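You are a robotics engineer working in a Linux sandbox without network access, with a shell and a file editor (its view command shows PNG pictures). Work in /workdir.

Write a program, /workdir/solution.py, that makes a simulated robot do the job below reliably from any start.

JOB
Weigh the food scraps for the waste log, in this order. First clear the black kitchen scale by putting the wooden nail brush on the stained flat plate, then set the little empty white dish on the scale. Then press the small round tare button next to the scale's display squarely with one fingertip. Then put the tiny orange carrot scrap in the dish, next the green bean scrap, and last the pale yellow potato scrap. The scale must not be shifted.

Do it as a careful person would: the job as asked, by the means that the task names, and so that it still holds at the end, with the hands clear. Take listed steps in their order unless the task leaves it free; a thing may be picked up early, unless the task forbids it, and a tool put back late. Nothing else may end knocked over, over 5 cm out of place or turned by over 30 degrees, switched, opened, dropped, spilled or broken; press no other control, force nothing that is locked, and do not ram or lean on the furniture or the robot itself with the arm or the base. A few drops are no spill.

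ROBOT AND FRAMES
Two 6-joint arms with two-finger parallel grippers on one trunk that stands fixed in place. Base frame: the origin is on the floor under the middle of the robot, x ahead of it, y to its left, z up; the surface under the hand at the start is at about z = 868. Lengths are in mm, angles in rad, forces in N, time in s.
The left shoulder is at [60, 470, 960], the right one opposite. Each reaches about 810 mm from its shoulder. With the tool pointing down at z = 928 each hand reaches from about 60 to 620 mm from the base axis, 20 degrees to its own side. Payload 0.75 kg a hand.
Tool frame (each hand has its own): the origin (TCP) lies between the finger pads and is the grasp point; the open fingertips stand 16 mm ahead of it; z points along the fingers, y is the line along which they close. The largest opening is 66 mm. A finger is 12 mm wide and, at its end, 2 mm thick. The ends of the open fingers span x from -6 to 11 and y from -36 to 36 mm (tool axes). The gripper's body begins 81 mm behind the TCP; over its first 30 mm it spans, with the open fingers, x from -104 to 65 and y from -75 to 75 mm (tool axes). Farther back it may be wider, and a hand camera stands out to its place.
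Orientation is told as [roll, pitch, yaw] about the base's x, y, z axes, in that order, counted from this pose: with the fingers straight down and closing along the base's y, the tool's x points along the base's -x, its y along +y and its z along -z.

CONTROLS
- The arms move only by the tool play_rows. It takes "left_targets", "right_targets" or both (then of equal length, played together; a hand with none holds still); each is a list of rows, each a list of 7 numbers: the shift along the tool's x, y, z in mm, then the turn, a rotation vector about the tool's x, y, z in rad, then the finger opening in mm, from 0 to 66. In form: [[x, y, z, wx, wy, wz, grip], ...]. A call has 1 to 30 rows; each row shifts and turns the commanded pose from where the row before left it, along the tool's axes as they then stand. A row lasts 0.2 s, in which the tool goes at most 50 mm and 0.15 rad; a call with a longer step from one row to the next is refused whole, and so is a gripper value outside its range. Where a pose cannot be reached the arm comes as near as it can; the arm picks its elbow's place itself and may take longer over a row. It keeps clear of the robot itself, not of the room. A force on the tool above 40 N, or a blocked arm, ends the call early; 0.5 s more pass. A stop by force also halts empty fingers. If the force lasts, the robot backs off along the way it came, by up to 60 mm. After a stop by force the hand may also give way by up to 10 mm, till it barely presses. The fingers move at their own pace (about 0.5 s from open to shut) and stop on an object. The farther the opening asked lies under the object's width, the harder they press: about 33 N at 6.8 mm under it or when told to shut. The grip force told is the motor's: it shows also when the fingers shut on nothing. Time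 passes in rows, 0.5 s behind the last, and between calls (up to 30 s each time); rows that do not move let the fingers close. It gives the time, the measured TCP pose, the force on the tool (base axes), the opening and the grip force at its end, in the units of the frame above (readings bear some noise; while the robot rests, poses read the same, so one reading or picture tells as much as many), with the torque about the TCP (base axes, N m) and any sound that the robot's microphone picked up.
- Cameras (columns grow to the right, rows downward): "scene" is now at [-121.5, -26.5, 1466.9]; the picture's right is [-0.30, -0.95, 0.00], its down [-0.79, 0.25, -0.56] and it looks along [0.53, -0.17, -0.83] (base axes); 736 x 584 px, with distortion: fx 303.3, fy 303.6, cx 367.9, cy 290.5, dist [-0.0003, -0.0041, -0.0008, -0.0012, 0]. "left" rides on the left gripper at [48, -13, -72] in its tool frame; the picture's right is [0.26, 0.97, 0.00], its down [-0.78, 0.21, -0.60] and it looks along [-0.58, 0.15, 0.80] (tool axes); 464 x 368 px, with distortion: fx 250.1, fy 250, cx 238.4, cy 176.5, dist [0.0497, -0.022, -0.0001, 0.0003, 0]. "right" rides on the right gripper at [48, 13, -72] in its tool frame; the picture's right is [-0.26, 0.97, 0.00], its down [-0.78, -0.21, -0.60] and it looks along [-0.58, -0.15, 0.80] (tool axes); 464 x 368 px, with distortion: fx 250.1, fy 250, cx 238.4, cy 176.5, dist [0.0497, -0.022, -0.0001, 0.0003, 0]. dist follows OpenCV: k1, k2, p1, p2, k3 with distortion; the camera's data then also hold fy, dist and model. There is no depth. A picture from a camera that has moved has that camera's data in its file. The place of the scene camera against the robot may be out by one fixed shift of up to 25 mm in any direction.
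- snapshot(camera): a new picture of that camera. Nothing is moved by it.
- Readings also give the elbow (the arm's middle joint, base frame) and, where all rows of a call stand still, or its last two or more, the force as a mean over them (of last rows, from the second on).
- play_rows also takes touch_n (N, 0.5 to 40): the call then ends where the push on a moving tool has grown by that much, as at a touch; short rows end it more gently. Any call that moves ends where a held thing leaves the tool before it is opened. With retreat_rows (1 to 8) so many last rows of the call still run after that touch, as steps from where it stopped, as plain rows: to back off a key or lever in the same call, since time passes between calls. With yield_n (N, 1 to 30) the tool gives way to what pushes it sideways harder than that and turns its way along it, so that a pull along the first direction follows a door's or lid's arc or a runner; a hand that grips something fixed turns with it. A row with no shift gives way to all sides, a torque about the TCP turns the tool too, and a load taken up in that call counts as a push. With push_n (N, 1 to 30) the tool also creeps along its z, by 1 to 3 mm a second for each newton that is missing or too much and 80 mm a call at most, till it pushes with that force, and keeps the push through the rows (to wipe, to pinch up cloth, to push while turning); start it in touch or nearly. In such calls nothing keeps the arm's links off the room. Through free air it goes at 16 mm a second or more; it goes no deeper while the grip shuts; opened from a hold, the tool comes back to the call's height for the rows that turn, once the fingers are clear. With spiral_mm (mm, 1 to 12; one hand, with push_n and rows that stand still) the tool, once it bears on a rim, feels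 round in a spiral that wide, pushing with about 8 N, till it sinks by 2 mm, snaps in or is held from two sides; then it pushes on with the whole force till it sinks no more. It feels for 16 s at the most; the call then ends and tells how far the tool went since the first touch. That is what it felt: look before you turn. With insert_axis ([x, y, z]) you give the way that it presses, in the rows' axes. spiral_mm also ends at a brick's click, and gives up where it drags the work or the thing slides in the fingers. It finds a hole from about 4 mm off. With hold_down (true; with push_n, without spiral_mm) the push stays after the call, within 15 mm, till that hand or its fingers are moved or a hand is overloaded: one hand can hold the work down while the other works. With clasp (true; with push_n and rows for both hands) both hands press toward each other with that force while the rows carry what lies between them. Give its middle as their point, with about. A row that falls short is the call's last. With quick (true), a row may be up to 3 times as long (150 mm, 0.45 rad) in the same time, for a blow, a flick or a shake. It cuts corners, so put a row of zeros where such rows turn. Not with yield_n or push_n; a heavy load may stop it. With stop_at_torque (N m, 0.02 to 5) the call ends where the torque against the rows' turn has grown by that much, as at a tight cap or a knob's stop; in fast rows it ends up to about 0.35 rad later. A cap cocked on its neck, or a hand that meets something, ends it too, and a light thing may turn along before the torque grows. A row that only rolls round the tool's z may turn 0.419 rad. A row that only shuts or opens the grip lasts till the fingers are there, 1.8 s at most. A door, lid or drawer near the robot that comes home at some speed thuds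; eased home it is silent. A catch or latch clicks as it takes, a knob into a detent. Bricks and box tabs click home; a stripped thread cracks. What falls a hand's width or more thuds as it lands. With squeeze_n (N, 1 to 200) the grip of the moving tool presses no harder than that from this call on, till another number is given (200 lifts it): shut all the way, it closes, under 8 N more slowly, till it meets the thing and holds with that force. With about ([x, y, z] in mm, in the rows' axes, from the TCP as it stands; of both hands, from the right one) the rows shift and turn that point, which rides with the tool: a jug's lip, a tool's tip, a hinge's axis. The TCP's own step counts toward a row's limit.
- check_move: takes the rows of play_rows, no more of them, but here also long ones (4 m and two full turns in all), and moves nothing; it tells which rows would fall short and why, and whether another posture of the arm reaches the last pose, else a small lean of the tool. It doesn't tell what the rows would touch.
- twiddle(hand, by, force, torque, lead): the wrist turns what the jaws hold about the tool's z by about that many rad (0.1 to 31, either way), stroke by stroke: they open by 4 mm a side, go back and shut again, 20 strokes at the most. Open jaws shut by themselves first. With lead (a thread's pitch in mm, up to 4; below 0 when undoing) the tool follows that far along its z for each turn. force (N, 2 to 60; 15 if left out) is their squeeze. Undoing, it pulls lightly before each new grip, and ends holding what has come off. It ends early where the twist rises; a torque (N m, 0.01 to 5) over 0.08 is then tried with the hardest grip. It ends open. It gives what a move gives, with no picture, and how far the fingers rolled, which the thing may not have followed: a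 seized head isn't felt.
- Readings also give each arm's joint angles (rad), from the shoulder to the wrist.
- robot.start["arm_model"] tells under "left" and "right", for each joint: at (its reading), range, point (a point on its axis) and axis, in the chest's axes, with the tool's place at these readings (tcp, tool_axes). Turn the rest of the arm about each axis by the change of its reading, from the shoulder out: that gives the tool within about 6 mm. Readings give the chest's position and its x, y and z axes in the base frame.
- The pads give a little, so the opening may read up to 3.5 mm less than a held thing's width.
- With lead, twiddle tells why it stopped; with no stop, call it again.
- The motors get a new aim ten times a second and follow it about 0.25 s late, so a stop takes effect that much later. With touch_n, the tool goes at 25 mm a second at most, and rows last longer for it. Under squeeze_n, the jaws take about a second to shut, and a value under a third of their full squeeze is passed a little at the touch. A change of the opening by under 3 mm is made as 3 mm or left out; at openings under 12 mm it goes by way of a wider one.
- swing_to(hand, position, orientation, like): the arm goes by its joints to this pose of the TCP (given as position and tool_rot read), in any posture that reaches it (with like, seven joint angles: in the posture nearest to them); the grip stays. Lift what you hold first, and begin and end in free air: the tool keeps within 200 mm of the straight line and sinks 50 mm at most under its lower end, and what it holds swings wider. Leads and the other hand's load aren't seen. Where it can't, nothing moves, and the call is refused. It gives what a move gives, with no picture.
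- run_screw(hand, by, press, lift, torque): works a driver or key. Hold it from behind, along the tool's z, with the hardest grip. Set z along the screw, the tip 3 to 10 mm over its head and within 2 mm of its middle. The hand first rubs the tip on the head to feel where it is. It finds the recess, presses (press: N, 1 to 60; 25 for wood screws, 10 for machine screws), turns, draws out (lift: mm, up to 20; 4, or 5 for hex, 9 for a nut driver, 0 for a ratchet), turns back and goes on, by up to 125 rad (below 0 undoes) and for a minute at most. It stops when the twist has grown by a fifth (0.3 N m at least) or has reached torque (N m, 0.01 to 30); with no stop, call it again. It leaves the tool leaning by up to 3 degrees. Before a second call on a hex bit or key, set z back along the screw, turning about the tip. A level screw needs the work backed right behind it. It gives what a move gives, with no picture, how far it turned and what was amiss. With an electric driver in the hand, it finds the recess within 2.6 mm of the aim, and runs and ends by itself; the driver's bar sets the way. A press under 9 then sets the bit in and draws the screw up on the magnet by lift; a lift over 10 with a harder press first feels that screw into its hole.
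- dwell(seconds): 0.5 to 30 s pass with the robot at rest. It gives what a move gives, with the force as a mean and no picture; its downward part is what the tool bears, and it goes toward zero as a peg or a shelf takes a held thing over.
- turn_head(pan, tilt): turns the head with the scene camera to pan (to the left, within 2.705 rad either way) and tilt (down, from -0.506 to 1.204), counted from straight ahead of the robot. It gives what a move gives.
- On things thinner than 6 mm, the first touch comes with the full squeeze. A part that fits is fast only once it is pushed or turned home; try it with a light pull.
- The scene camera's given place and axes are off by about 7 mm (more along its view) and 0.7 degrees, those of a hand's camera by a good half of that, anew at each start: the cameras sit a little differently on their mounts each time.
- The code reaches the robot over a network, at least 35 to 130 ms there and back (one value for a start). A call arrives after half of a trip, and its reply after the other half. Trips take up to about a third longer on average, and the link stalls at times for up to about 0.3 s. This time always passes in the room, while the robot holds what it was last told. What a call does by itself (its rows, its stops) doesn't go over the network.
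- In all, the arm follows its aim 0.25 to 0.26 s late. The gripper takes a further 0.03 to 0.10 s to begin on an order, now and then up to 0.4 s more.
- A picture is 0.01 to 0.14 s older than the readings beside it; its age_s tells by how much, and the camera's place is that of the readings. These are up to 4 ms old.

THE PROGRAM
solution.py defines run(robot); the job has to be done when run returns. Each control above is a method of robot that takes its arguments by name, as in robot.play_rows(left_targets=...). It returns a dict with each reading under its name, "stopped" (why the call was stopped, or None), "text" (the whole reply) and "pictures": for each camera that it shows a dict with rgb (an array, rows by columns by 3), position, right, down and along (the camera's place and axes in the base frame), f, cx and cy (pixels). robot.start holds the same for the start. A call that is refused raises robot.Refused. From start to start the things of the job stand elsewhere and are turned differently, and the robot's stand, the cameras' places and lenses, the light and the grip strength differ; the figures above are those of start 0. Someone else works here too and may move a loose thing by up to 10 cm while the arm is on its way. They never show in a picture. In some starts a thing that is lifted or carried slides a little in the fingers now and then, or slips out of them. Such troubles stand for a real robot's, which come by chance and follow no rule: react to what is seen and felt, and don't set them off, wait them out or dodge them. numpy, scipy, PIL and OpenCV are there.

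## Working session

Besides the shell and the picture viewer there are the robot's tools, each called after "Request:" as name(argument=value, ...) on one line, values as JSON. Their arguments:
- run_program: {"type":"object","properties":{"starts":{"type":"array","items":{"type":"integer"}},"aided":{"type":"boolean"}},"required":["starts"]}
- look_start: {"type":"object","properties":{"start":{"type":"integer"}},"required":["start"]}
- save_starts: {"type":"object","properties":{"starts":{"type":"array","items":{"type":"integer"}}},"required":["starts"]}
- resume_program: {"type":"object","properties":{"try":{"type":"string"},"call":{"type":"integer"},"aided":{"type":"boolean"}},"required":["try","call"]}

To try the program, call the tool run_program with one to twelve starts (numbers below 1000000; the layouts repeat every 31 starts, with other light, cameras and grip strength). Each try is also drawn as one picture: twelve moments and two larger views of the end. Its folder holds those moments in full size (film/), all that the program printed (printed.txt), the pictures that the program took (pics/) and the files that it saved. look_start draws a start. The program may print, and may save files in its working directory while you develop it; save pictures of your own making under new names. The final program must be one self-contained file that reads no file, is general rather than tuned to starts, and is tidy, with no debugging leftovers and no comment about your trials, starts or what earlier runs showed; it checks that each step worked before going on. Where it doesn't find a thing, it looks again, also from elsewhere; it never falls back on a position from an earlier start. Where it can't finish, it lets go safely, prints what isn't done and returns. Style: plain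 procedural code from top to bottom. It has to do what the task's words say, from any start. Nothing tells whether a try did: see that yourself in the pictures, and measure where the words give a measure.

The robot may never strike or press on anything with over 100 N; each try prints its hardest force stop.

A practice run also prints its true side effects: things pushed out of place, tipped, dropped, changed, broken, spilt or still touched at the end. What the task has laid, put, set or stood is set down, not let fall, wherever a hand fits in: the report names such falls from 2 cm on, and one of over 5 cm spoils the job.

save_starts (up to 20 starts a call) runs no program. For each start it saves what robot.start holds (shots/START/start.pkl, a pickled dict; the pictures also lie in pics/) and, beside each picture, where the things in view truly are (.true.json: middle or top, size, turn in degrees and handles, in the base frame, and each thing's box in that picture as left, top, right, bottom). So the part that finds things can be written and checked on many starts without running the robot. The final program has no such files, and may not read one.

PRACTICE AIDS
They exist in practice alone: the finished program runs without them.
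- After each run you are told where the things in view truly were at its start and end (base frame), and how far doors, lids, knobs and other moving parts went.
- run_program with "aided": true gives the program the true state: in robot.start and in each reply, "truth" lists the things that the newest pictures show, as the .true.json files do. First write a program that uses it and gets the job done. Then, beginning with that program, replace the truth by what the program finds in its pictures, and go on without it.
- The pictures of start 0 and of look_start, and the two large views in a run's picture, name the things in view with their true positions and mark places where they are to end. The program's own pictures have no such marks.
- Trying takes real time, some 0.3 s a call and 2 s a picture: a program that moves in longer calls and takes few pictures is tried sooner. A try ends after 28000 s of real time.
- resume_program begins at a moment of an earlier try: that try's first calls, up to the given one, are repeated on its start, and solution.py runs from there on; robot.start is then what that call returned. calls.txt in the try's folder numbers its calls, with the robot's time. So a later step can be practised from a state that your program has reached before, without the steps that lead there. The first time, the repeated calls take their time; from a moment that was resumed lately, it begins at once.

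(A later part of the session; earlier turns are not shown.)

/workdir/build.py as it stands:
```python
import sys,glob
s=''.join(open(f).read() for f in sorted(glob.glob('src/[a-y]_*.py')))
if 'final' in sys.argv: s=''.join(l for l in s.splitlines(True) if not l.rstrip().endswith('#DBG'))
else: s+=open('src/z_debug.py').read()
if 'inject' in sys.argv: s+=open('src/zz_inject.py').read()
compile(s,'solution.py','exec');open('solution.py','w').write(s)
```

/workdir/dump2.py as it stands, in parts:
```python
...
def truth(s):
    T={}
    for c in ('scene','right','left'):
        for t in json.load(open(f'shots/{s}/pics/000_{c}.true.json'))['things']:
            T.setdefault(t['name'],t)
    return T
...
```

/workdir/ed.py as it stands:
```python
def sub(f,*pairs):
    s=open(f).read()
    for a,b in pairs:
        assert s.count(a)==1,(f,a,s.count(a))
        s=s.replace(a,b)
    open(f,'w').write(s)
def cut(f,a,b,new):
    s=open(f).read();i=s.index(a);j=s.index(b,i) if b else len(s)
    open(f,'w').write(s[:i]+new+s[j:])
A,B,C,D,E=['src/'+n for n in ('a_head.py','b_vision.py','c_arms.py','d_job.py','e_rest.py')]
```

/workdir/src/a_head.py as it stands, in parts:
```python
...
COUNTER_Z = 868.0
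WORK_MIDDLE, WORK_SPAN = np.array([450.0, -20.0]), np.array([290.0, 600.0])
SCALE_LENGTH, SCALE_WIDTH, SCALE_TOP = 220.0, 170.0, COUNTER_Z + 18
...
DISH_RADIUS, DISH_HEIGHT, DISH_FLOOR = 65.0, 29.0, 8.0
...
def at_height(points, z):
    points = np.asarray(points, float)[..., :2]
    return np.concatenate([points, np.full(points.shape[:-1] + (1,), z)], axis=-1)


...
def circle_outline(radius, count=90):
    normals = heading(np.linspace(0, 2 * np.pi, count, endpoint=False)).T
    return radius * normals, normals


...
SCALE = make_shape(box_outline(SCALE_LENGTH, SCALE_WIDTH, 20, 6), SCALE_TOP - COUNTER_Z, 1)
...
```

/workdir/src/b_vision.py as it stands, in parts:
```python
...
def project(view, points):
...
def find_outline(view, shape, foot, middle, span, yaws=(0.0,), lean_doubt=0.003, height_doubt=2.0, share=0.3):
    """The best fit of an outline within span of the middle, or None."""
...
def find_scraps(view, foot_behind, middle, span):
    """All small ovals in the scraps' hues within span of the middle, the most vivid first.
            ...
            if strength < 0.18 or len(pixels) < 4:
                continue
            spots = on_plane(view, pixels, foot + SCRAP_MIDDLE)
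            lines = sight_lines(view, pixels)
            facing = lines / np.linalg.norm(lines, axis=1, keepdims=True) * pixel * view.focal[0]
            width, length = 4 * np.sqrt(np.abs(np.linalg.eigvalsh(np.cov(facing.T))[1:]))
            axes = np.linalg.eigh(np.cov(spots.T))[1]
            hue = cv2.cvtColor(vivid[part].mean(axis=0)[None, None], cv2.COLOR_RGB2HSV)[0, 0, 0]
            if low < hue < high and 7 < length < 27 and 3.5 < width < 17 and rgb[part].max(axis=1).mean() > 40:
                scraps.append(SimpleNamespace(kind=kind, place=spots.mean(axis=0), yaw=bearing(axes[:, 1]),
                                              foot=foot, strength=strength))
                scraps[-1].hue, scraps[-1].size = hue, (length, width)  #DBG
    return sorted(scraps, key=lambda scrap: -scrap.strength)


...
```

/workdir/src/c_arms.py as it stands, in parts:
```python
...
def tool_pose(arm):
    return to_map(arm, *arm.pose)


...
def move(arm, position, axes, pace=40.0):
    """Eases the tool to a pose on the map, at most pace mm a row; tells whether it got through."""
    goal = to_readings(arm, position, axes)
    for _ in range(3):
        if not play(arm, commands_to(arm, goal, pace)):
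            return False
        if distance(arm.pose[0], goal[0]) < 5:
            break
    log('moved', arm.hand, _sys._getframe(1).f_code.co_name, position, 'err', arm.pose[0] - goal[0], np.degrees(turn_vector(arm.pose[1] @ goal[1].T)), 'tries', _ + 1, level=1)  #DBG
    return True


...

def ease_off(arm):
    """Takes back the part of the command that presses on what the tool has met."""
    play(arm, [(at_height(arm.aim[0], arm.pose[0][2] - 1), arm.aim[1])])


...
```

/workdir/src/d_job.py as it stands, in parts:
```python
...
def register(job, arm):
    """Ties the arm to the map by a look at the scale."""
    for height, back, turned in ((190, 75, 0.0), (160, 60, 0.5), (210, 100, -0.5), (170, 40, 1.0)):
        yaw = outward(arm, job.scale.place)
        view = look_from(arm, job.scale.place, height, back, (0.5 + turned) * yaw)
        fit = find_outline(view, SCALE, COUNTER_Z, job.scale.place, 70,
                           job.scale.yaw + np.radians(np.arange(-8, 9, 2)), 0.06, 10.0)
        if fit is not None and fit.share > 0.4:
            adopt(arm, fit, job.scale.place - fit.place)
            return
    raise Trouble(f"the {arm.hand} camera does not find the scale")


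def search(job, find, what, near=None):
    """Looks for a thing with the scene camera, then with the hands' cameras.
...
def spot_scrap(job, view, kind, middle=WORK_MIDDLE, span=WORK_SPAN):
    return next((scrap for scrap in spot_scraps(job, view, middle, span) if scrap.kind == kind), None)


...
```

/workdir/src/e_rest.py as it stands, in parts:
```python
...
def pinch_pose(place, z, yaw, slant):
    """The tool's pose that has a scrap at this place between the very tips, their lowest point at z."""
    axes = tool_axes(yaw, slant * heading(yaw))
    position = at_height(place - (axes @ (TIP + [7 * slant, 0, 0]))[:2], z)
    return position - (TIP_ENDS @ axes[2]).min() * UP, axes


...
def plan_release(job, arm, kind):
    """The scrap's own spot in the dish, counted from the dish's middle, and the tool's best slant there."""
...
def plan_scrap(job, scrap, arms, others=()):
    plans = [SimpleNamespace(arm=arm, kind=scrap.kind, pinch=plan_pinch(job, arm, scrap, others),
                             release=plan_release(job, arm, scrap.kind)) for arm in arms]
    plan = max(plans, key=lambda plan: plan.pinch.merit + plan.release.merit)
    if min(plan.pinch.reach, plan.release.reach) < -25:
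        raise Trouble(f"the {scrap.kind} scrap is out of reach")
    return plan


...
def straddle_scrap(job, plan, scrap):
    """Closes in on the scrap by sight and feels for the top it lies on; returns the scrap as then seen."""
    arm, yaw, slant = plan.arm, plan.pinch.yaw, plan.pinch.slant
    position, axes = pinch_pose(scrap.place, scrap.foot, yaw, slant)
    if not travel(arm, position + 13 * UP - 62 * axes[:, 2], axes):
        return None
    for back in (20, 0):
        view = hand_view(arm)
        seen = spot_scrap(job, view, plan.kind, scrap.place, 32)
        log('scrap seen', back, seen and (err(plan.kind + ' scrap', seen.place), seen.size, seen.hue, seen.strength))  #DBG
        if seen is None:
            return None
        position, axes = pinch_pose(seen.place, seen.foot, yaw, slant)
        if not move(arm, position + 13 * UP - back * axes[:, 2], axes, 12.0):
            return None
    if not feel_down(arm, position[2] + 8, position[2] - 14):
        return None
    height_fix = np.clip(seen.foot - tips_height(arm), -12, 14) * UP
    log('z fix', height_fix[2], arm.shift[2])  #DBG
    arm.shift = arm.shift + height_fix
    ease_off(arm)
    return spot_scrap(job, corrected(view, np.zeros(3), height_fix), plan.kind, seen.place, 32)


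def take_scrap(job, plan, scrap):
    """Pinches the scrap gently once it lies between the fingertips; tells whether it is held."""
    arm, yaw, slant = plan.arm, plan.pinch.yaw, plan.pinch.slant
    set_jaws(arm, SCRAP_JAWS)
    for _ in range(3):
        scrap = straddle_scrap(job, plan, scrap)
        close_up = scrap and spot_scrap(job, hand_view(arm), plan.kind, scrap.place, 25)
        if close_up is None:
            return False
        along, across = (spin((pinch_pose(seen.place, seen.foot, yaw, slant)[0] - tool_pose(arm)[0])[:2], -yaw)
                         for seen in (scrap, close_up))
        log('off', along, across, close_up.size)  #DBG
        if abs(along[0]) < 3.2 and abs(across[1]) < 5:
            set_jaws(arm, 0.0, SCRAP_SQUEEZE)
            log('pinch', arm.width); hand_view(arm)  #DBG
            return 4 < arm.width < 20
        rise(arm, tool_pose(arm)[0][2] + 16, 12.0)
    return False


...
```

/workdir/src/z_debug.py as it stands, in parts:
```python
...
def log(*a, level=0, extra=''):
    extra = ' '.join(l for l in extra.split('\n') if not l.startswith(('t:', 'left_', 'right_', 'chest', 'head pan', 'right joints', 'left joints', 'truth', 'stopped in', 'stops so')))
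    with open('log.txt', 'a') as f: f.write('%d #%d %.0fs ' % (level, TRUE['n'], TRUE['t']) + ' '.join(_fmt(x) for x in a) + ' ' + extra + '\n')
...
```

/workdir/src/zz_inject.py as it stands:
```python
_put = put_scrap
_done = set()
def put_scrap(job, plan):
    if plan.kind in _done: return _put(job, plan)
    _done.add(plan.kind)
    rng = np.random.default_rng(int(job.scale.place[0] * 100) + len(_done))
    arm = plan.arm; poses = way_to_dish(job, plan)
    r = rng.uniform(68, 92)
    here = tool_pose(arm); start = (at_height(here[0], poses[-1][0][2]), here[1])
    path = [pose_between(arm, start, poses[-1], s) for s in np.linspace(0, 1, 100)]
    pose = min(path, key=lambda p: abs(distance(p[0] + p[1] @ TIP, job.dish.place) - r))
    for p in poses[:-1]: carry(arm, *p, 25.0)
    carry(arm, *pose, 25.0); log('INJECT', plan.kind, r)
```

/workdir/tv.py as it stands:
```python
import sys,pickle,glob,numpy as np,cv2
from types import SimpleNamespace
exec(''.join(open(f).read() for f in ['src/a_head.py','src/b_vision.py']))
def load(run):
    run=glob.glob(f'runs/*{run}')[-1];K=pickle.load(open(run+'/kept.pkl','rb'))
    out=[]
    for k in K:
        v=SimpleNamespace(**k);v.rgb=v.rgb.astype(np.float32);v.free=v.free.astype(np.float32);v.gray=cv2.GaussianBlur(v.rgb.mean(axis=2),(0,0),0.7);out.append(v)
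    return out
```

View /workdir/v/a.png

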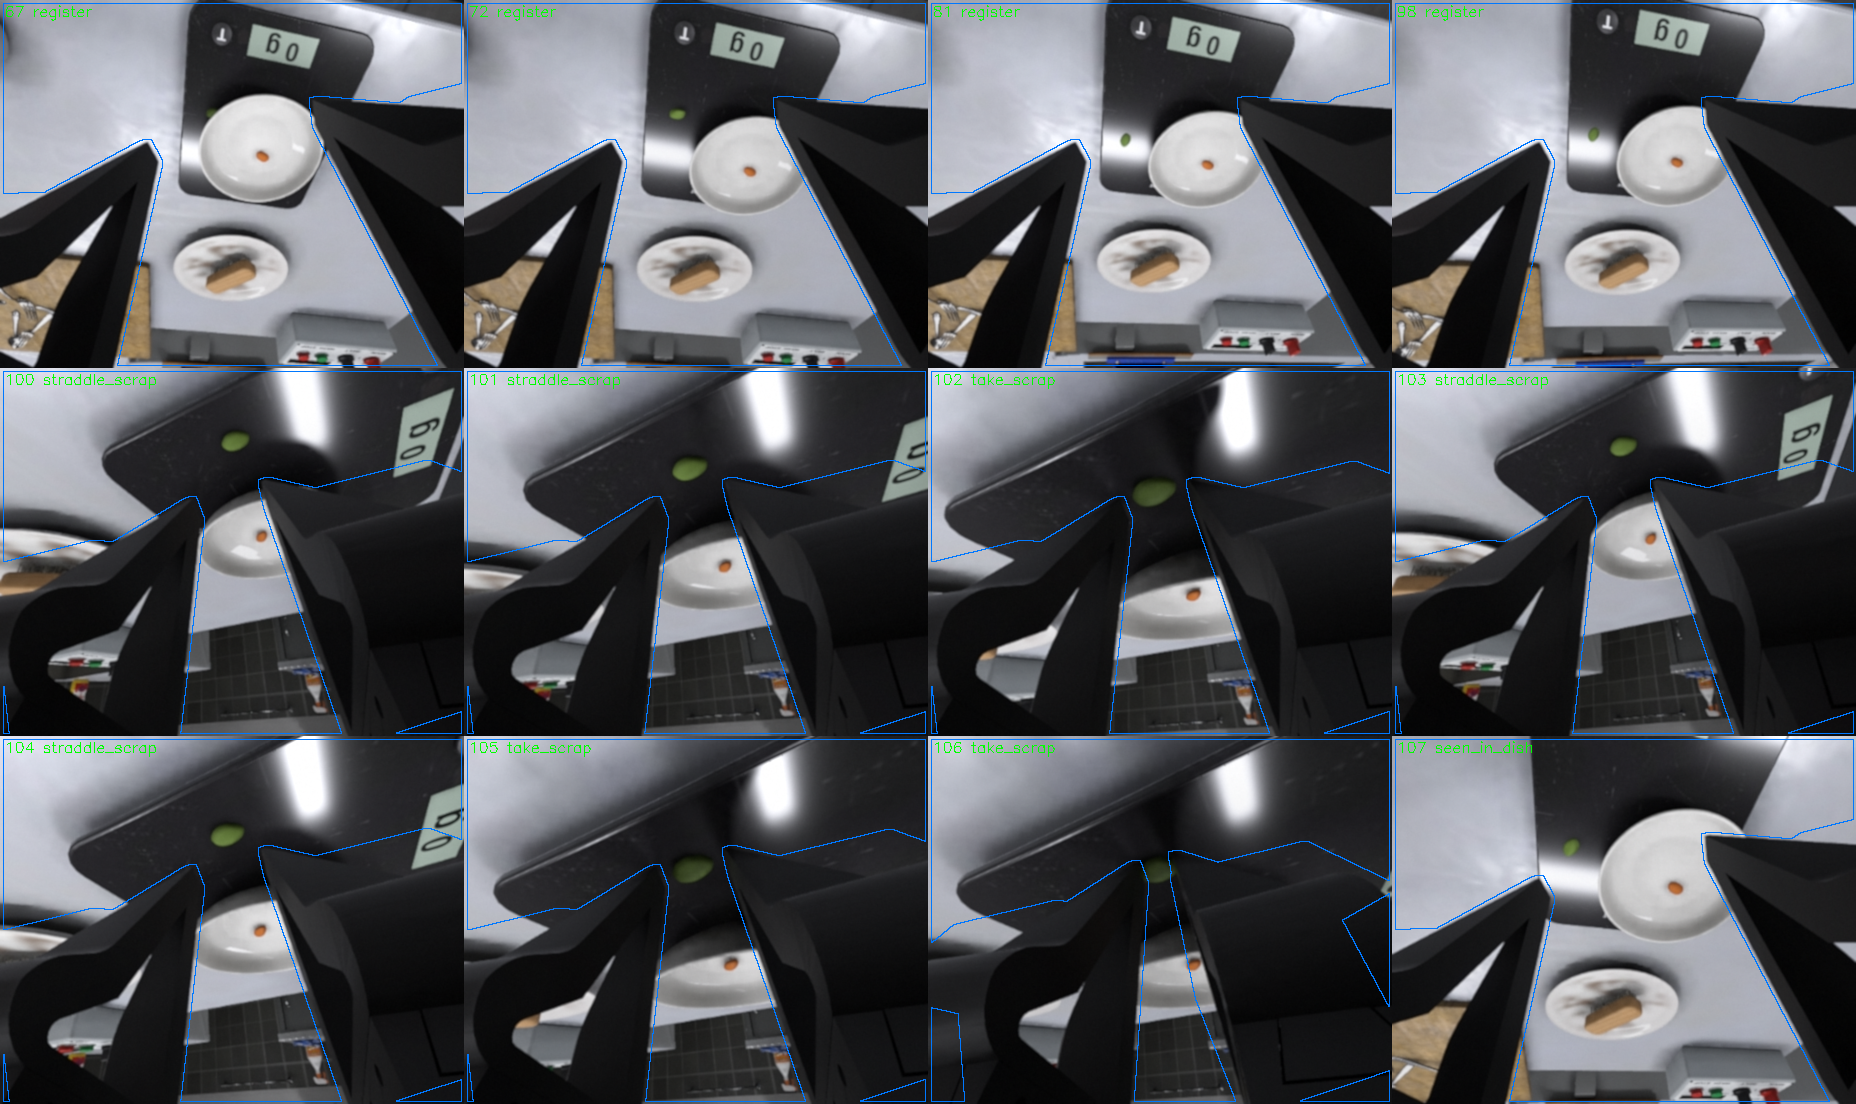

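```bash
cd /workdir && cat > pinches.py <<'E'
import sys,glob,re,numpy as np
rows=[]
for d in sorted(sum([glob.glob(f'runs/{a}*') for a in sys.argv[1:]],[])):
    cur=None
    for l in open(d+'/log.txt'):
        if l[0]!='0':continue
        r=l.split(' ',3)[3]
        f=lambda s:[float(x) for x in s.split()]
        if r.startswith('scrap plan'):
            p=f(re.search(r'\[(.*?)\]',r)[1]);sl=p[2];ask=abs((p[0]-p[1]+90)%180-90)
        elif r.startswith('z fix'): zf=float(r.split()[2])
        elif r.startswith('off'):
            a,b=[f(x) for x in re.findall(r'\[(.*?)\]',r)[:2]]
        elif r.startswith('pinch'):
            cur=dict(run=d[5:],n=l.split()[1],sl=sl,ask=ask,zf=zf,a=a[0],a2=b[0],c=b[1],w=float(r.split()[1]),out='?');rows.append(cur)
        elif cur and cur['out']=='?':
            if r.startswith('INJECT'): cur['out']='inj'
            elif 'left the tool' in r: cur['out']='SLIP z%s'%re.findall(r'\[(.*?)\]',r)[0].split()[2]
            elif r.startswith('release at'): cur['out']='ok' if float(r.split(']')[1].split()[0])>3 else 'LOST'
            elif r.startswith(('in dish','adopt')): cur['out']='LOST'
for r in sorted(rows,key=lambda r:(r['sl'],r['a'])): print('%-13s %-5s sl%4.0f ask%3.0f zf%5.1f a%5.1f a2%5.1f c%5.1f w%5.1f %s'%tuple(r.values()))
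E
python3 pinches.py 014 015 016 017 | awk '{printf "%s%s", $0, (NR%2?"  | ":"\n")}' | sed 's/_start/_/g; s/  */ /g'
```

```text
016_18 #333 sl -28 ask 88 zf -4.6 a 1.9 a2 2.1 c 0.4 w 16.4 ok | 017_22 #424 sl -20 ask 81 zf -7.2 a 1.1 a2 1.2 c -4.6 w 15.8 ok
014_14 #308 sl -20 ask 10 zf 0.2 a 1.2 a2 1.3 c -0.9 w 9.9 LOST | 014_14 #255 sl -20 ask 16 zf -0.8 a 1.5 a2 1.3 c 0.2 w 10.4 LOST
014_14 #383 sl -20 ask 16 zf 0.1 a 1.6 a2 1.6 c -0.9 w 9.5 LOST | 014_14 #680 sl -20 ask 1 zf 0.1 a 2.0 a2 1.9 c -1.7 w 9.8 SLIP z954.4
014_14 #552 sl -20 ask 3 zf -0.0 a 2.1 a2 1.8 c 0.4 w 9.8 LOST | 015_14 #259 sl -20 ask 69 zf -1.3 a 2.1 a2 2.2 c -0.7 w 0.0 ?
014_14 #456 sl -20 ask 14 zf -0.1 a 2.4 a2 2.3 c -1.2 w 9.7 LOST | 017_10 #815 sl -10 ask 12 zf -7.4 a -1.3 a2 -1.5 c 2.7 w 10.0 SLIP z945.4
017_22 #304 sl -10 ask 38 zf -4.5 a -0.7 a2 -0.5 c -0.4 w 9.3 ok | 017_22 #252 sl -10 ask 51 zf -4.0 a -0.4 a2 0.5 c 0.3 w 0.0 LOST
017_20 #188 sl -10 ask 10 zf -1.2 a 0.2 a2 0.2 c 1.9 w 9.2 ok | 016_10 #237 sl -10 ask 21 zf -2.6 a 0.6 a2 0.5 c 2.0 w 6.2 SLIP z901.5
017_21 #385 sl -10 ask 82 zf -0.8 a 0.6 a2 0.5 c 0.9 w 15.8 ok | 016_10 #269 sl -10 ask 6 zf -0.0 a 1.2 a2 1.5 c 2.2 w 9.6 ok
016_15 #255 sl 0 ask 85 zf-12.0 a -2.6 a2 -3.5 c 1.3 w 0.0 LOST | 014_29 #179 sl 0 ask 15 zf -0.6 a -2.4 a2 -2.5 c 1.5 w 0.0 ?
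016_15 #177 sl 0 ask 84 zf -8.8 a -2.3 a2 -5.4 c 1.1 w 0.8 LOST | 016_15 #331 sl 0 ask 83 zf-12.0 a -2.2 a2 -3.1 c 0.8 w 0.0 LOST
016_19 #135 sl 0 ask 4 zf -3.3 a -2.1 a2 -1.8 c 2.9 w 9.6 inj | 014_3 #125 sl 0 ask 10 zf -4.8 a -2.0 a2 -2.2 c 1.2 w 9.4 ok
014_25 #126 sl 0 ask 2 zf -2.3 a -1.9 a2 -2.0 c 0.6 w 10.6 ok | 017_22 #176 sl 0 ask 5 zf -3.5 a -1.9 a2 -1.5 c 0.5 w 5.6 ok
014_25 #249 sl 0 ask 14 zf -0.5 a -1.7 a2 -1.8 c 1.0 w 15.0 ok | 015_13 #131 sl 0 ask 4 zf -5.5 a -1.7 a2 -1.7 c -1.0 w 9.2 ok
017_10 #282 sl 0 ask 10 zf -3.6 a -1.7 a2 -1.8 c -2.1 w 9.2 inj | 014_26 #127 sl 0 ask 55 zf -3.9 a -1.6 a2 -1.5 c 1.2 w 12.7 ok
016_15 #280 sl 0 ask 81 zf-12.0 a -1.4 a2 -2.0 c 1.0 w 0.0 LOST | 017_10 #122 sl 0 ask 3 zf -5.4 a -1.2 a2 -1.3 c 0.9 w 10.0 inj
017_20 #141 sl 0 ask 82 zf -2.1 a -1.2 a2 -1.6 c -0.1 w 16.2 inj | 016_15 #203 sl 0 ask 84 zf-12.0 a -1.1 a2 -1.8 c 0.3 w 0.0 LOST
016_15 #306 sl 0 ask 86 zf-12.0 a -1.1 a2 -1.6 c 0.6 w 0.0 LOST | 016_10 #132 sl 0 ask 4 zf -5.2 a -1.0 a2 -0.7 c 0.5 w 8.8 inj
017_22 #221 sl 0 ask 4 zf 0.5 a -1.0 a2 -0.8 c 0.9 w 9.0 inj | 016_10 #320 sl 0 ask 9 zf -1.4 a -0.9 a2 -0.9 c -0.0 w 9.8 inj
016_15 #229 sl 0 ask 83 zf-12.0 a -0.9 a2 -1.7 c 1.2 w 0.0 LOST | 014_12 #193 sl 0 ask 11 zf 0.4 a -0.8 a2 -0.9 c -1.0 w 9.2 ok
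014_3 #177 sl 0 ask 13 zf 1.2 a -0.8 a2 -0.8 c 1.1 w 9.2 ok | 017_10 #786 sl 0 ask 84 zf -5.3 a -0.8 a2 0.3 c 0.4 w 15.4 inj
016_18 #221 sl 0 ask 2 zf -1.1 a -0.7 a2 -0.6 c 0.6 w 9.4 inj | 014_12 #144 sl 0 ask 38 zf -2.7 a -0.6 a2 -0.8 c -1.4 w 12.0 ok
015_14 #135 sl 0 ask 0 zf -2.5 a -0.5 a2 -0.7 c 0.9 w 9.9 ok | 014_29 #133 sl 0 ask 41 zf -1.8 a -0.3 a2 -0.5 c 0.9 w 10.1 ok
015_11 #192 sl 0 ask 2 zf -0.2 a -0.1 a2 -0.5 c 0.9 w 9.2 ok | 016_15 #122 sl 0 ask 2 zf -3.3 a -0.1 a2 -0.6 c 1.2 w 9.6 inj
017_21 #433 sl 0 ask 82 zf -1.6 a -0.1 a2 -0.1 c -1.7 w 16.0 inj | 014_14 #122 sl 0 ask 3 zf -2.4 a 0.0 a2 -0.2 c 1.2 w 9.8 SLIP z949.8
014_25 #202 sl 0 ask 13 zf 0.2 a 0.1 a2 -0.1 c -0.6 w 8.9 ok | 015_16 #225 sl 0 ask 0 zf -0.3 a 0.2 a2 0.1 c -0.1 w 9.9 ok
015_6 #196 sl 0 ask 6 zf 0.8 a 0.2 a2 -0.0 c -0.6 w 9.3 ok | 015_14 #287 sl 0 ask 5 zf 1.4 a 0.3 a2 -0.4 c -1.8 w 10.2 ok
015_6 #245 sl 0 ask 5 zf -0.4 a 0.3 a2 0.2 c -2.6 w 10.2 ok | 016_15 #356 sl 0 ask 84 zf-12.0 a 0.3 a2 -0.4 c 0.2 w 0.0 LOST
014_3 #223 sl 0 ask 4 zf -1.4 a 0.4 a2 -0.4 c -1.3 w 9.4 ok | 015_14 #196 sl 0 ask 3 zf -1.1 a 0.4 a2 0.6 c 1.5 w 9.1 ok
017_20 #322 sl 0 ask 4 zf -0.4 a 0.5 a2 0.5 c -2.3 w 9.5 inj | 017_22 #370 sl 0 ask 6 zf 3.2 a 0.5 a2 0.3 c 0.4 w 9.9 inj
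015_11 #239 sl 0 ask 7 zf 0.8 a 0.8 a2 1.0 c -1.4 w 9.6 ok | 015_16 #135 sl 0 ask 5 zf -2.3 a 0.8 a2 0.9 c 1.0 w 10.2 ok
015_6 #135 sl 0 ask 6 zf -1.2 a 0.8 a2 0.7 c 1.8 w 10.1 ok | 017_20 #262 sl 0 ask 2 zf 0.2 a 0.8 a2 0.6 c 0.5 w 8.6 ok
016_19 #240 sl 0 ask 4 zf 0.5 a 0.9 a2 1.4 c 1.5 w 8.6 inj | 016_18 #139 sl 0 ask 7 zf -2.4 a 1.1 a2 1.0 c -0.5 w 9.8 inj
016_19 #274 sl 0 ask 4 zf 0.3 a 1.1 a2 0.8 c 0.1 w 9.1 ok | 014_25 #175 sl 0 ask 15 zf -0.3 a 1.3 a2 1.3 c 0.8 w 1.3 ?
015_13 #178 sl 0 ask 0 zf -0.1 a 1.3 a2 1.1 c 0.2 w 8.6 ok | 015_16 #180 sl 0 ask 7 zf 0.6 a 1.3 a2 1.0 c 1.0 w 10.8 ok
015_11 #133 sl 0 ask 83 zf -1.9 a 1.4 a2 1.4 c 0.7 w 16.4 ok | 015_17 #133 sl 0 ask 5 zf -3.7 a 1.4 a2 1.4 c -1.2 w 9.2 ok
015_13 #225 sl 0 ask 3 zf 0.3 a 1.5 a2 0.6 c -0.4 w 9.9 SLIP z947.9 | 017_21 #221 sl 0 ask 9 zf 0.6 a 1.5 a2 1.3 c -1.4 w 9.4 inj
015_17 #194 sl 0 ask 4 zf -0.2 a 1.6 a2 1.4 c -3.1 w 25.4 ? | 017_21 #168 sl 0 ask 2 zf 0.8 a 1.7 a2 1.3 c -0.6 w 9.0 ok
016_19 #334 sl 0 ask 6 zf -0.5 a 1.8 a2 2.4 c -1.0 w 10.1 inj | 014_29 #249 sl 0 ask 9 zf 0.3 a 1.9 a2 1.6 c 1.3 w 11.0 ok
016_18 #302 sl 0 ask 7 zf 1.5 a 2.0 a2 2.1 c -0.0 w 10.5 inj | 014_14 #165 sl 0 ask 8 zf -1.3 a 2.2 a2 2.5 c -1.1 w 9.5 ok
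017_20 #232 sl 0 ask 1 zf -1.3 a 2.2 a2 2.1 c 1.0 w 9.5 inj | 014_29 #205 sl 0 ask 10 zf 0.4 a 2.4 a2 2.1 c 3.0 w 8.4 ok
015_17 #225 sl 0 ask 6 zf 0.1 a 2.5 a2 2.4 c -2.7 w 9.9 SLIP z947.2 | 017_10 #611 sl 10 ask 61 zf -0.2 a -2.8 a2 -0.9 c -1.8 w 11.8 LOST
017_21 #133 sl 10 ask 6 zf -3.0 a -2.8 a2 -3.1 c 1.7 w 10.3 inj | 017_21 #496 sl 10 ask 51 zf -1.7 a -2.6 a2 -1.7 c 1.2 w 4.3 LOST
016_18 #253 sl 10 ask 88 zf -1.2 a -2.1 a2 -2.2 c -2.5 w 16.0 ok | 017_21 #545 sl 10 ask 10 zf -1.4 a -0.9 a2 -1.6 c 0.7 w 9.4 ok
017_10 #349 sl 10 ask 39 zf -0.1 a 0.9 a2 3.2 c -3.5 w 0.0 LOST | 016_18 #173 sl 10 ask 4 zf 1.3 a 2.8 a2 3.0 c 0.5 w 8.6 ok
017_10 #685 sl 20 ask 51 zf 0.1 a -3.0 a2 -0.8 c -2.5 w 8.4 SLIP z923.4 | 017_20 #361 sl 20 ask 83 zf 2.2 a -3.0 a2 -3.2 c 0.4 w 15.4 ok
017_10 #402 sl 20 ask 86 zf 0.2 a -2.8 a2 -0.3 c -3.2 w 14.4 SLIP z919.5 | 014_14 #219 sl 20 ask 53 zf -0.5 a -2.7 a2 -3.3 c 0.8 w 9.1 SLIP z903.8
017_10 #542 sl 20 ask 70 zf 0.1 a -2.7 a2 -1.0 c -1.0 w 14.2 LOST | 017_10 #738 sl 20 ask 22 zf 0.3 a -2.3 a2 -0.3 c -1.4 w 8.6 ok
017_10 #469 sl 20 ask 85 zf 0.2 a -2.2 a2 -0.8 c -0.3 w 14.0 LOST | 014_12 #280 sl 20 ask 58 zf 1.1 a -1.3 a2 -1.5 c 0.4 w 3.0 LOST
016_10 #207 sl 20 ask 78 zf -0.2 a -0.9 a2 -0.8 c -2.1 w 0.0 LOST | 014_12 #246 sl 20 ask 11 zf 2.8 a -0.8 a2 -1.4 c -4.0 w 9.7 SLIP z908.
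015_13 #269 sl 20 ask 15 zf 0.4 a -0.5 a2 0.1 c -0.1 w 10.2 ok | 017_22 #143 sl 20 ask 19 zf 1.8 a 0.1 a2 0.5 c -0.6 w 5.0 inj
016_19 #191 sl 20 ask 67 zf -0.2 a 0.4 a2 0.2 c -0.9 w 15.6 ok | 015_17 #286 sl 20 ask 53 zf 1.1 a 1.4 a2 -4.7 c -3.7 w 0.0 LOST
016_19 #456 sl 28 ask 7 zf -0.2 a -2.2 a2 -3.1 c -1.8 w 9.6 ok | 014_26 #288 sl 28 ask 12 zf 2.7 a 0.8 a2 0.5 c 0.1 w 9.6 ok
017_10 #175 sl 35 ask 49 zf 0.1 a -2.9 a2 -3.9 c 2.4 w 13.6 SLIP z913.4 | 014_26 #233 sl 35 ask 17 zf 2.1 a -0.8 a2 -0.1 c -0.2 w 7.9 ok
017_10 #233 sl 42 ask 19 zf -0.2 a -1.8 a2 -3.2 c -0.0 w 5.6 ok | 014_26 #201 sl 42 ask 74 zf 0.2 a -1.6 a2 -1.6 c -2.6 w 0.0 ?
```

```bash
cd /workdir && cat > t_reg.py <<'E'
from tv import *
np.set_printoptions(precision=1,suppress=True)
def hide_dish(view, place, foot):
    rims=[at_height(place+circle_outline(DISH_RADIUS+8)[0],foot+DISH_HEIGHT)]
    px=np.round(project(view,np.vstack(rims))).astype(np.int32)
    cv2.fillConvexPoly(view.free,cv2.convexHull(px),0)
for run in sys.argv[1:]:
  K=load(run)
  for i,v in enumerate(K):
    if v.fn!='register':continue
    sc=v.truth['kitchen scale'];place=np.array(sc['centre'][:2])-v.offset[:2]
    yaw=None
    s0=find_outline(K[0],SCALE,COUNTER_Z,WORK_MIDDLE,WORK_SPAN,np.radians(np.arange(-60,61,3)),height_doubt=20.)
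    o=[]
    for mask in (0,1):
        if mask: hide_dish(v,np.array(v.truth['tablet dish']['centre'][:2])-v.offset[:2],SCALE_TOP)
        f=find_outline(v,SCALE,COUNTER_Z,s0.place,70,s0.yaw+np.radians(np.arange(-8,9,2)),0.06,10.)
        o.append('None' if f is None else 'q%.2f s%.2f lean%s d%s r%.1f'%(f.quality,f.share,np.degrees(f.lean[:2]),s0.place-f.place,f.rise))
    print(run,i,v.cam,' | '.join(o))
E
python3 t_reg.py 017_start10 017_start21 017_start22
```

```text
017_start10 1 left q0.98 s0.74 lean[0.3 0.4] d[ 8.4 19.9] r3.9 | q0.98 s0.74 lean[0.3 0.4] d[ 8.4 19.9] r3.9
017_start10 2 right q0.97 s0.81 lean[3.6 1.5] d[ 4.9 18.8] r6.3 | q0.97 s0.81 lean[3.6 1.5] d[ 4.9 18.8] r6.3
017_start10 36 right q0.91 s0.75 lean[-0.  -0.2] d[0.6 0.3] r4.6 | q0.94 s0.60 lean[ 0.  -0.2] d[0.4 0.2] r4.6
017_start10 45 right q0.89 s0.75 lean[0. 0.] d[ 0.1 -0.2] r0.1 | q0.94 s0.67 lean[ 0.1 -0. ] d[-0.1 -0.4] r0.0
017_start10 67 right q0.88 s0.75 lean[-0.1 -0. ] d[-0.2  0.2] r4.6 | q0.93 s0.63 lean[-0.  -0.1] d[-0.4 -0.1] r4.5
017_start10 72 right q0.71 s0.60 lean[-3.2  1.2] d[ 3.7 10.9] r3.8 | q0.92 s0.56 lean[-0.3  0.1] d[0.4 1.2] r0.4
017_start10 81 right q0.72 s0.59 lean[-0.2  0.5] d[0.8 0.9] r7.2 | q0.96 s0.52 lean[ 2.1 -0.4] d[-2.  -7.1] r4.4
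017_start10 84 right q0.69 s0.58 lean[-0.8 -0.7] d[-5.7  2.5] r1.3 | q0.96 s0.53 lean[ 2.5 -1.1] d[-3.2 -8.7] r-3.4
017_start10 98 right q0.74 s0.56 lean[0.9 0.7] d[ 6.4 -3. ] r5.5 | q0.95 s0.49 lean[ 3.5 -0.3] d[  3.4 -11.3] r2.0
017_start10 110 right q0.68 s0.56 lean[-0.3 -0. ] d[-0.6  0.6] r5.9 | q0.91 s0.51 lean[ 2.6 -1.2] d[-4.1 -9.2] r2.1
017_start10 127 right q0.67 s0.54 lean[-0.1  0.1] d[0.1 0.3] r6.1 | q0.91 s0.50 lean[ 3.  -1.1] d[-3.6 -9.9] r2.1
017_start10 139 right q0.70 s0.57 lean[-0.1 -0. ] d[0.1 0.6] r8.0 | q0.91 s0.50 lean[ 2.9 -1.2] d[-3.5 -9.4] r4.0
017_start10 154 right q0.68 s0.55 lean[0.1 0.1] d[ 0.5 -0.6] r6.4 | q0.93 s0.51 lean[ 3.  -1.1] d[ -3.1 -10.2] r2.5
017_start10 177 right q0.72 s0.59 lean[ 1.  -0.4] d[-1.4 -3.2] r10.3 | q0.93 s0.51 lean[ 2.8 -1.1] d[-3.7 -9.5] r7.7
017_start21 1 left q1.00 s0.91 lean[-0.2 -0.5] d[-19.6  11.5] r0.1 | q1.00 s0.91 lean[-0.2 -0.5] d[-19.6  11.5] r0.1
017_start21 2 right q0.99 s0.80 lean[1.  1.7] d[-21.8  17.4] r1.7 | q0.99 s0.80 lean[1.  1.7] d[-21.8  17.4] r1.7
017_start21 54 right q0.97 s0.81 lean[-0.2 -0.2] d[-0.5 -0.2] r0.8 | q1.00 s0.72 lean[-0.1 -0.2] d[-0.5 -0.5] r0.7
017_start21 59 right q0.90 s0.75 lean[ 0. -0.] d[-0.3  0. ] r-0.2 | q1.00 s0.72 lean[ 0. -0.] d[-0.3 -0. ] r-0.2
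017_start21 64 right q0.90 s0.75 lean[0. 0.] d[0.  0.2] r0.5 | q1.00 s0.71 lean[0. 0.] d[0.  0.2] r0.6
017_start21 67 right q0.90 s0.75 lean[-0.  0.] d[0.4 0. ] r-0.1 | q1.00 s0.71 lean[ 0. -0.] d[ 0.4 -0.1] r-0.2
017_start21 72 right q0.89 s0.75 lean[-0.  0.] d[-0.3  0.1] r0.7 | q1.00 s0.73 lean[0. 0.] d[-0.4  0.1] r0.7
017_start21 75 right q0.90 s0.75 lean[-0. -0.] d[0.1 0. ] r-0.2 | q1.00 s0.72 lean[-0. -0.] d[ 0.1 -0. ] r-0.2
017_start21 80 right q0.90 s0.75 lean[ 0.1 -0. ] d[-0.2 -0.1] r0.9 | q1.00 s0.72 lean[ 0.1 -0. ] d[-0.2 -0.2] r0.9
017_start21 83 right q0.90 s0.75 lean[0. 0.] d[0.2 0.1] r-0.2 | q1.00 s0.72 lean[0. 0.] d[0.3 0.1] r-0.2
017_start21 88 right q0.90 s0.75 lean[-0.1 -0. ] d[-0.1 -0.2] r0.4 | q1.00 s0.73 lean[-0. -0.] d[-0.1 -0.2] r0.4
017_start21 91 right q0.89 s0.75 lean[-0.  0.] d[-0.1  0.1] r0.1 | q1.00 s0.73 lean[ 0. -0.] d[-0.2 -0. ] r0.1
017_start21 102 right q0.92 s0.75 lean[-0.  0.] d[0.1 0.3] r0.9 | q1.00 s0.71 lean[ 0.  -0.1] d[-0.   0.1] r0.7
017_start21 111 right q0.90 s0.75 lean[-0.1 -0. ] d[ 0.1 -0.1] r1.5 | q1.00 s0.73 lean[-0. -0.] d[ 0.1 -0.2] r1.4
017_start21 114 right q0.89 s0.74 lean[ 0.1 -0. ] d[-0.1 -0.4] r-0.1 | q1.00 s0.71 lean[0.1 0. ] d[-0.1 -0.3] r-0.0
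017_start21 117 right q0.90 s0.74 lean[ 0.1 -0.1] d[-0.  -0.4] r-0.4 | q0.99 s0.71 lean[ 0.1 -0.1] d[-0.1 -0.4] r-0.4
017_start21 122 left q0.93 s0.75 lean[0.1 0. ] d[0.4 0.3] r0.6 | q1.00 s0.67 lean[0.1 0. ] d[0.3 0.5] r0.6
017_start21 133 left q0.85 s0.68 lean[-0. -0.] d[0.4 0.1] r1.5 | q1.00 s0.64 lean[-0. -0.] d[0.4 0.3] r1.5
017_start22 1 left q0.98 s0.65 lean[-0.3  0.2] d[  2.5 -14.3] r4.7 | q0.98 s0.65 lean[-0.3  0.2] d[  2.5 -14.3] r4.7
017_start22 2 right q1.00 s0.73 lean[-2.2 -2. ] d[ 15.2 -12.2] r0.9 | q1.00 s0.73 lean[-2.2 -2. ] d[ 15.2 -12.2] r0.9
017_start22 31 right q0.85 s0.63 lean[0. 0.] d[-0.1 -0.3] r-0.8 | q1.00 s0.53 lean[-0. -0.] d[-0.3 -0.2] r-0.7
017_start22 60 right q0.91 s0.68 lean[-0. -0.] d[-0.2  0.1] r1.4 | q0.97 s0.55 lean[-0.  -0.1] d[-0.4  0.1] r1.4
017_start22 66 right q0.90 s0.68 lean[ 0.1 -0. ] d[-0.4 -0.5] r3.6 | q0.96 s0.54 lean[ 0.  -0.1] d[-0.4 -0.2] r3.9
017_start22 72 left q0.98 s0.75 lean[-1.3  0.5] d[-0.4 -0.8] r2.4 | q0.97 s0.57 lean[-1.4  0.5] d[-0.3 -0.6] r2.5
017_start22 77 right q0.86 s0.66 lean[-0.2  0. ] d[0.1 0.4] r0.4 | q0.99 s0.64 lean[-0.2  0. ] d[0.1 0.4] r0.4
017_start22 96 right q0.85 s0.61 lean[ 0.1 -0. ] d[ 0.1 -0.3] r1.5 | q0.99 s0.60 lean[ 0.1 -0. ] d[ 0.1 -0.4] r1.4
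```

```bash
cd /workdir && cat > /tmp/x.py <<'E'
from ed import *
sub(B,("rgb[part].max(axis=1).mean() > 40","rgb[part].max(axis=1).mean() > 24"),
 ("scraps[-1].hue, scraps[-1].size = hue, (length, width)  #DBG","scraps[-1].hue, scraps[-1].size, scraps[-1].light = hue, (length, width), rgb[part].max(axis=1).mean()  #DBG"))
E
PYTHONPATH=.:$PYTHONPATH python3 /tmp/x.py; cat > t_dark.py <<'E'
from tv import *
from multiprocessing import Pool
np.set_printoptions(precision=1,suppress=True)
def one(run):
    K=load(run[5:]);o=[]
    for i,v in enumerate(K):
        if v.fn in('map_scale','get_ready') or 'kitchen scale' not in v.truth: continue
        for s in find_scraps(v,lambda p:SCALE_TOP,WORK_MIDDLE,WORK_SPAN):
            if s.light<48:
                t=v.truth.get(s.kind+' scrap')
                o.append('%s %d %s %s light %.0f str %.2f size %s err %s'%(run[5:],i,v.fn,s.kind,s.light,s.strength,np.array(s.size),t and s.place+v.offset[:2]-t['centre'][:2]))
    return o
if __name__=='__main__':
    for o in Pool(6).map(one,sorted(glob.glob('runs/01[3-9]*'))):
        for l in o: print(l)
E
nproc; python3 t_dark.py | head -70
```

```text
2
Still running in the background as job /tmp/bash_jobs.1000/911108ea9584 (pid 5205).
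```

```bash
cd /workdir && ps aux | grep t_dark | head; cat /tmp/bash_jobs.1000/911108ea9584/stdout | head
```

```text
agent     5251  0.0  0.0   4320  2620 ?        S    14:57   0:00 grep t_dark
2
```

```bash
cd /workdir && kill -- -$(cat /tmp/bash_jobs.1000/911108ea9584/pid); sleep 1; cat > t_dark.py <<'E'
from tv import *
np.set_printoptions(precision=1,suppress=True)
cv2.setNumThreads(1)
for run in sorted(glob.glob('runs/01[57]*')):
    K=pickle.load(open(run+'/kept.pkl','rb'))
    for i,k in enumerate(K):
        if i%3 or k['fn'] not in('search','straddle_scrap','take_scrap','scraps_around','seen_in_dish'): continue
        v=SimpleNamespace(**k);v.rgb=v.rgb.astype(np.float32);v.free=v.free.astype(np.float32)
        for s in find_scraps(v,lambda p:SCALE_TOP,WORK_MIDDLE,WORK_SPAN):
            if s.light<48:
                t=v.truth.get(s.kind+' scrap')
                print('%s %d %s %s light %.0f str %.2f size %s err %s'%(run[5:],i,v.fn,s.kind,s.light,s.strength,np.array(s.size),t and s.place+v.offset[:2]-t['centre'][:2]),flush=True)
E
time timeout 400 python3 t_dark.py | head -50
```

```text
015_start11 42 take_scrap bean light 46 str 0.37 size [11.8  7.6] err [ -3.3 -10.1]
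015_start14 60 take_scrap potato light 46 str 0.37 size [11.1  8.6] err [  0.2 -13.1]
015_start16 42 take_scrap bean light 39 str 0.40 size [11.6  8.5] err [-7.  -6.8]
015_start17 84 take_scrap bean light 40 str 0.36 size [11.6  7.9] err [ -5.  -21.4]
015_start6 42 take_scrap bean light 28 str 0.36 size [12.4  7. ] err [-0.4 -9.7]
017_start10 63 take_scrap bean light 43 str 0.39 size [12.6  7.2] err [  4.9 -16.4]
017_start10 135 take_scrap bean light 39 str 0.32 size [13.9 10.4] err [6.4 3.9]
017_start10 150 take_scrap bean light 38 str 0.32 size [12.2  9.5] err [5.6 5.2]
017_start10 162 take_scrap bean light 44 str 0.32 size [14.3  8.9] err [5.2 4.5]
017_start20 69 take_scrap bean light 40 str 0.35 size [12.8  7. ] err [-7.3 -3.4]
017_start21 63 take_scrap bean light 40 str 0.37 size [17.7 11. ] err [-2.5  1.2]
017_start21 87 take_scrap bean light 39 str 0.38 size [17.6 11.1] err [-2.4  0.8]
017_start21 96 take_scrap bean light 35 str 0.35 size [17.8 11.3] err [-2.2  2.2]
real	0m22.297s
user	0m20.586s
sys	0m1.251s
```

```bash
cd /workdir && cat > /tmp/x.py <<'E'
from ed import *
sub(B,("rgb[part].max(axis=1).mean() > 24","rgb[part].max(axis=1).mean() > 20"),
 ("scraps[-1].hue, scraps[-1].size, scraps[-1].light = hue, (length, width), rgb[part].max(axis=1).mean()  #DBG","scraps[-1].hue, scraps[-1].size = hue, (length, width)  #DBG"))
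sub(D,('''    """Ties the arm to the map by a look at the scale."""
''','''    """Ties the arm to the map by a look at the scale, leaving out what the dish hides of it."""
'''),
('''(0.5 + turned) * yaw)
''','''(0.5 + turned) * yaw)
        if job.dish is not None:
            rim = at_height(job.dish.place + circle_outline(DISH_RADIUS + 8)[0], job.dish.foot + DISH_HEIGHT)
            cv2.fillConvexPoly(view.free, cv2.convexHull(np.round(project(view, rim)).astype(np.int32)), 0)
'''))
sub(E,('''release=plan_release(job, arm, scrap.kind)) for arm in arms]''','''release=plan_release(job, arm, scrap.kind), drift=np.zeros(2)) for arm in arms]'''),
('''        position, axes = pinch_pose(seen.place, seen.foot, yaw, slant)
        if not move(arm, position + 13''','''        position, axes = pinch_pose(seen.place - plan.drift, seen.foot, yaw, slant)
        if not move(arm, position + 13'''),
('''    ease_off(arm)
    return spot_scrap(job, corrected''','''    ease_off(arm)
    plan.drift = np.clip((tool_pose(arm)[0] - position)[:2], -4, 4)
    return spot_scrap(job, corrected'''),
('''    """Closes in on the scrap by sight and feels for the top it lies on; returns the scrap as then seen."""
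''','''    """Closes in on the scrap by sight and feels for the top it lies on; returns the scrap as then seen.

    How far the soft arm drifts aside on the way down is kept in the plan, so a next try aims off by it.
    """
'''),
('''    for _ in range(3):
        scrap = straddle_scrap''','''    for leeway in (2.2, 2.2, 2.7, 3.2):
        scrap = straddle_scrap'''),
("abs(along[0]) < 3.2 and abs(across[1]) < 5","abs(along[0]) < leeway and abs(across[1]) < 1.6 * leeway"),
)
E
PYTHONPATH=.:$PYTHONPATH python3 /tmp/x.py && python3 build.py && grep -n "dish grip" runs/01[4-7]*/log.txt | awk '{print $6}' | sort -n | tr '\n' ' '
```

```text
6.20 6.80 6.90 7.00 7.00 7.40 7.40 7.60 7.60 7.70 7.80 8.00 8.00 8.10 8.20 8.20 8.20 8.30 8.50 8.50 8.60 8.60 9.10 
```

```bash
cd /workdir && python3 - <<'E'
import glob,pickle
o=[]
for d in sorted(glob.glob('runs/01[3-7]*')):
    R=pickle.load(open(d+'/rec.pkl','rb'))
    w=[r['width'] for r in R if r['opening']==0 and 'put_dish' in r['fn']]
    if w:o.append('%.1f'%min(w))
print(o)
E
```

```text
['7.4', '7.0', '7.7', '4.1', '7.1', '7.6', '8.0', '7.7', '2.2', '6.8', '7.4', '7.0', '7.9', '7.7', '7.4', '0.0', '8.3', '7.6', '8.3', '7.8', '8.4', '7.0', '4.3', '8.2', '7.4']
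```

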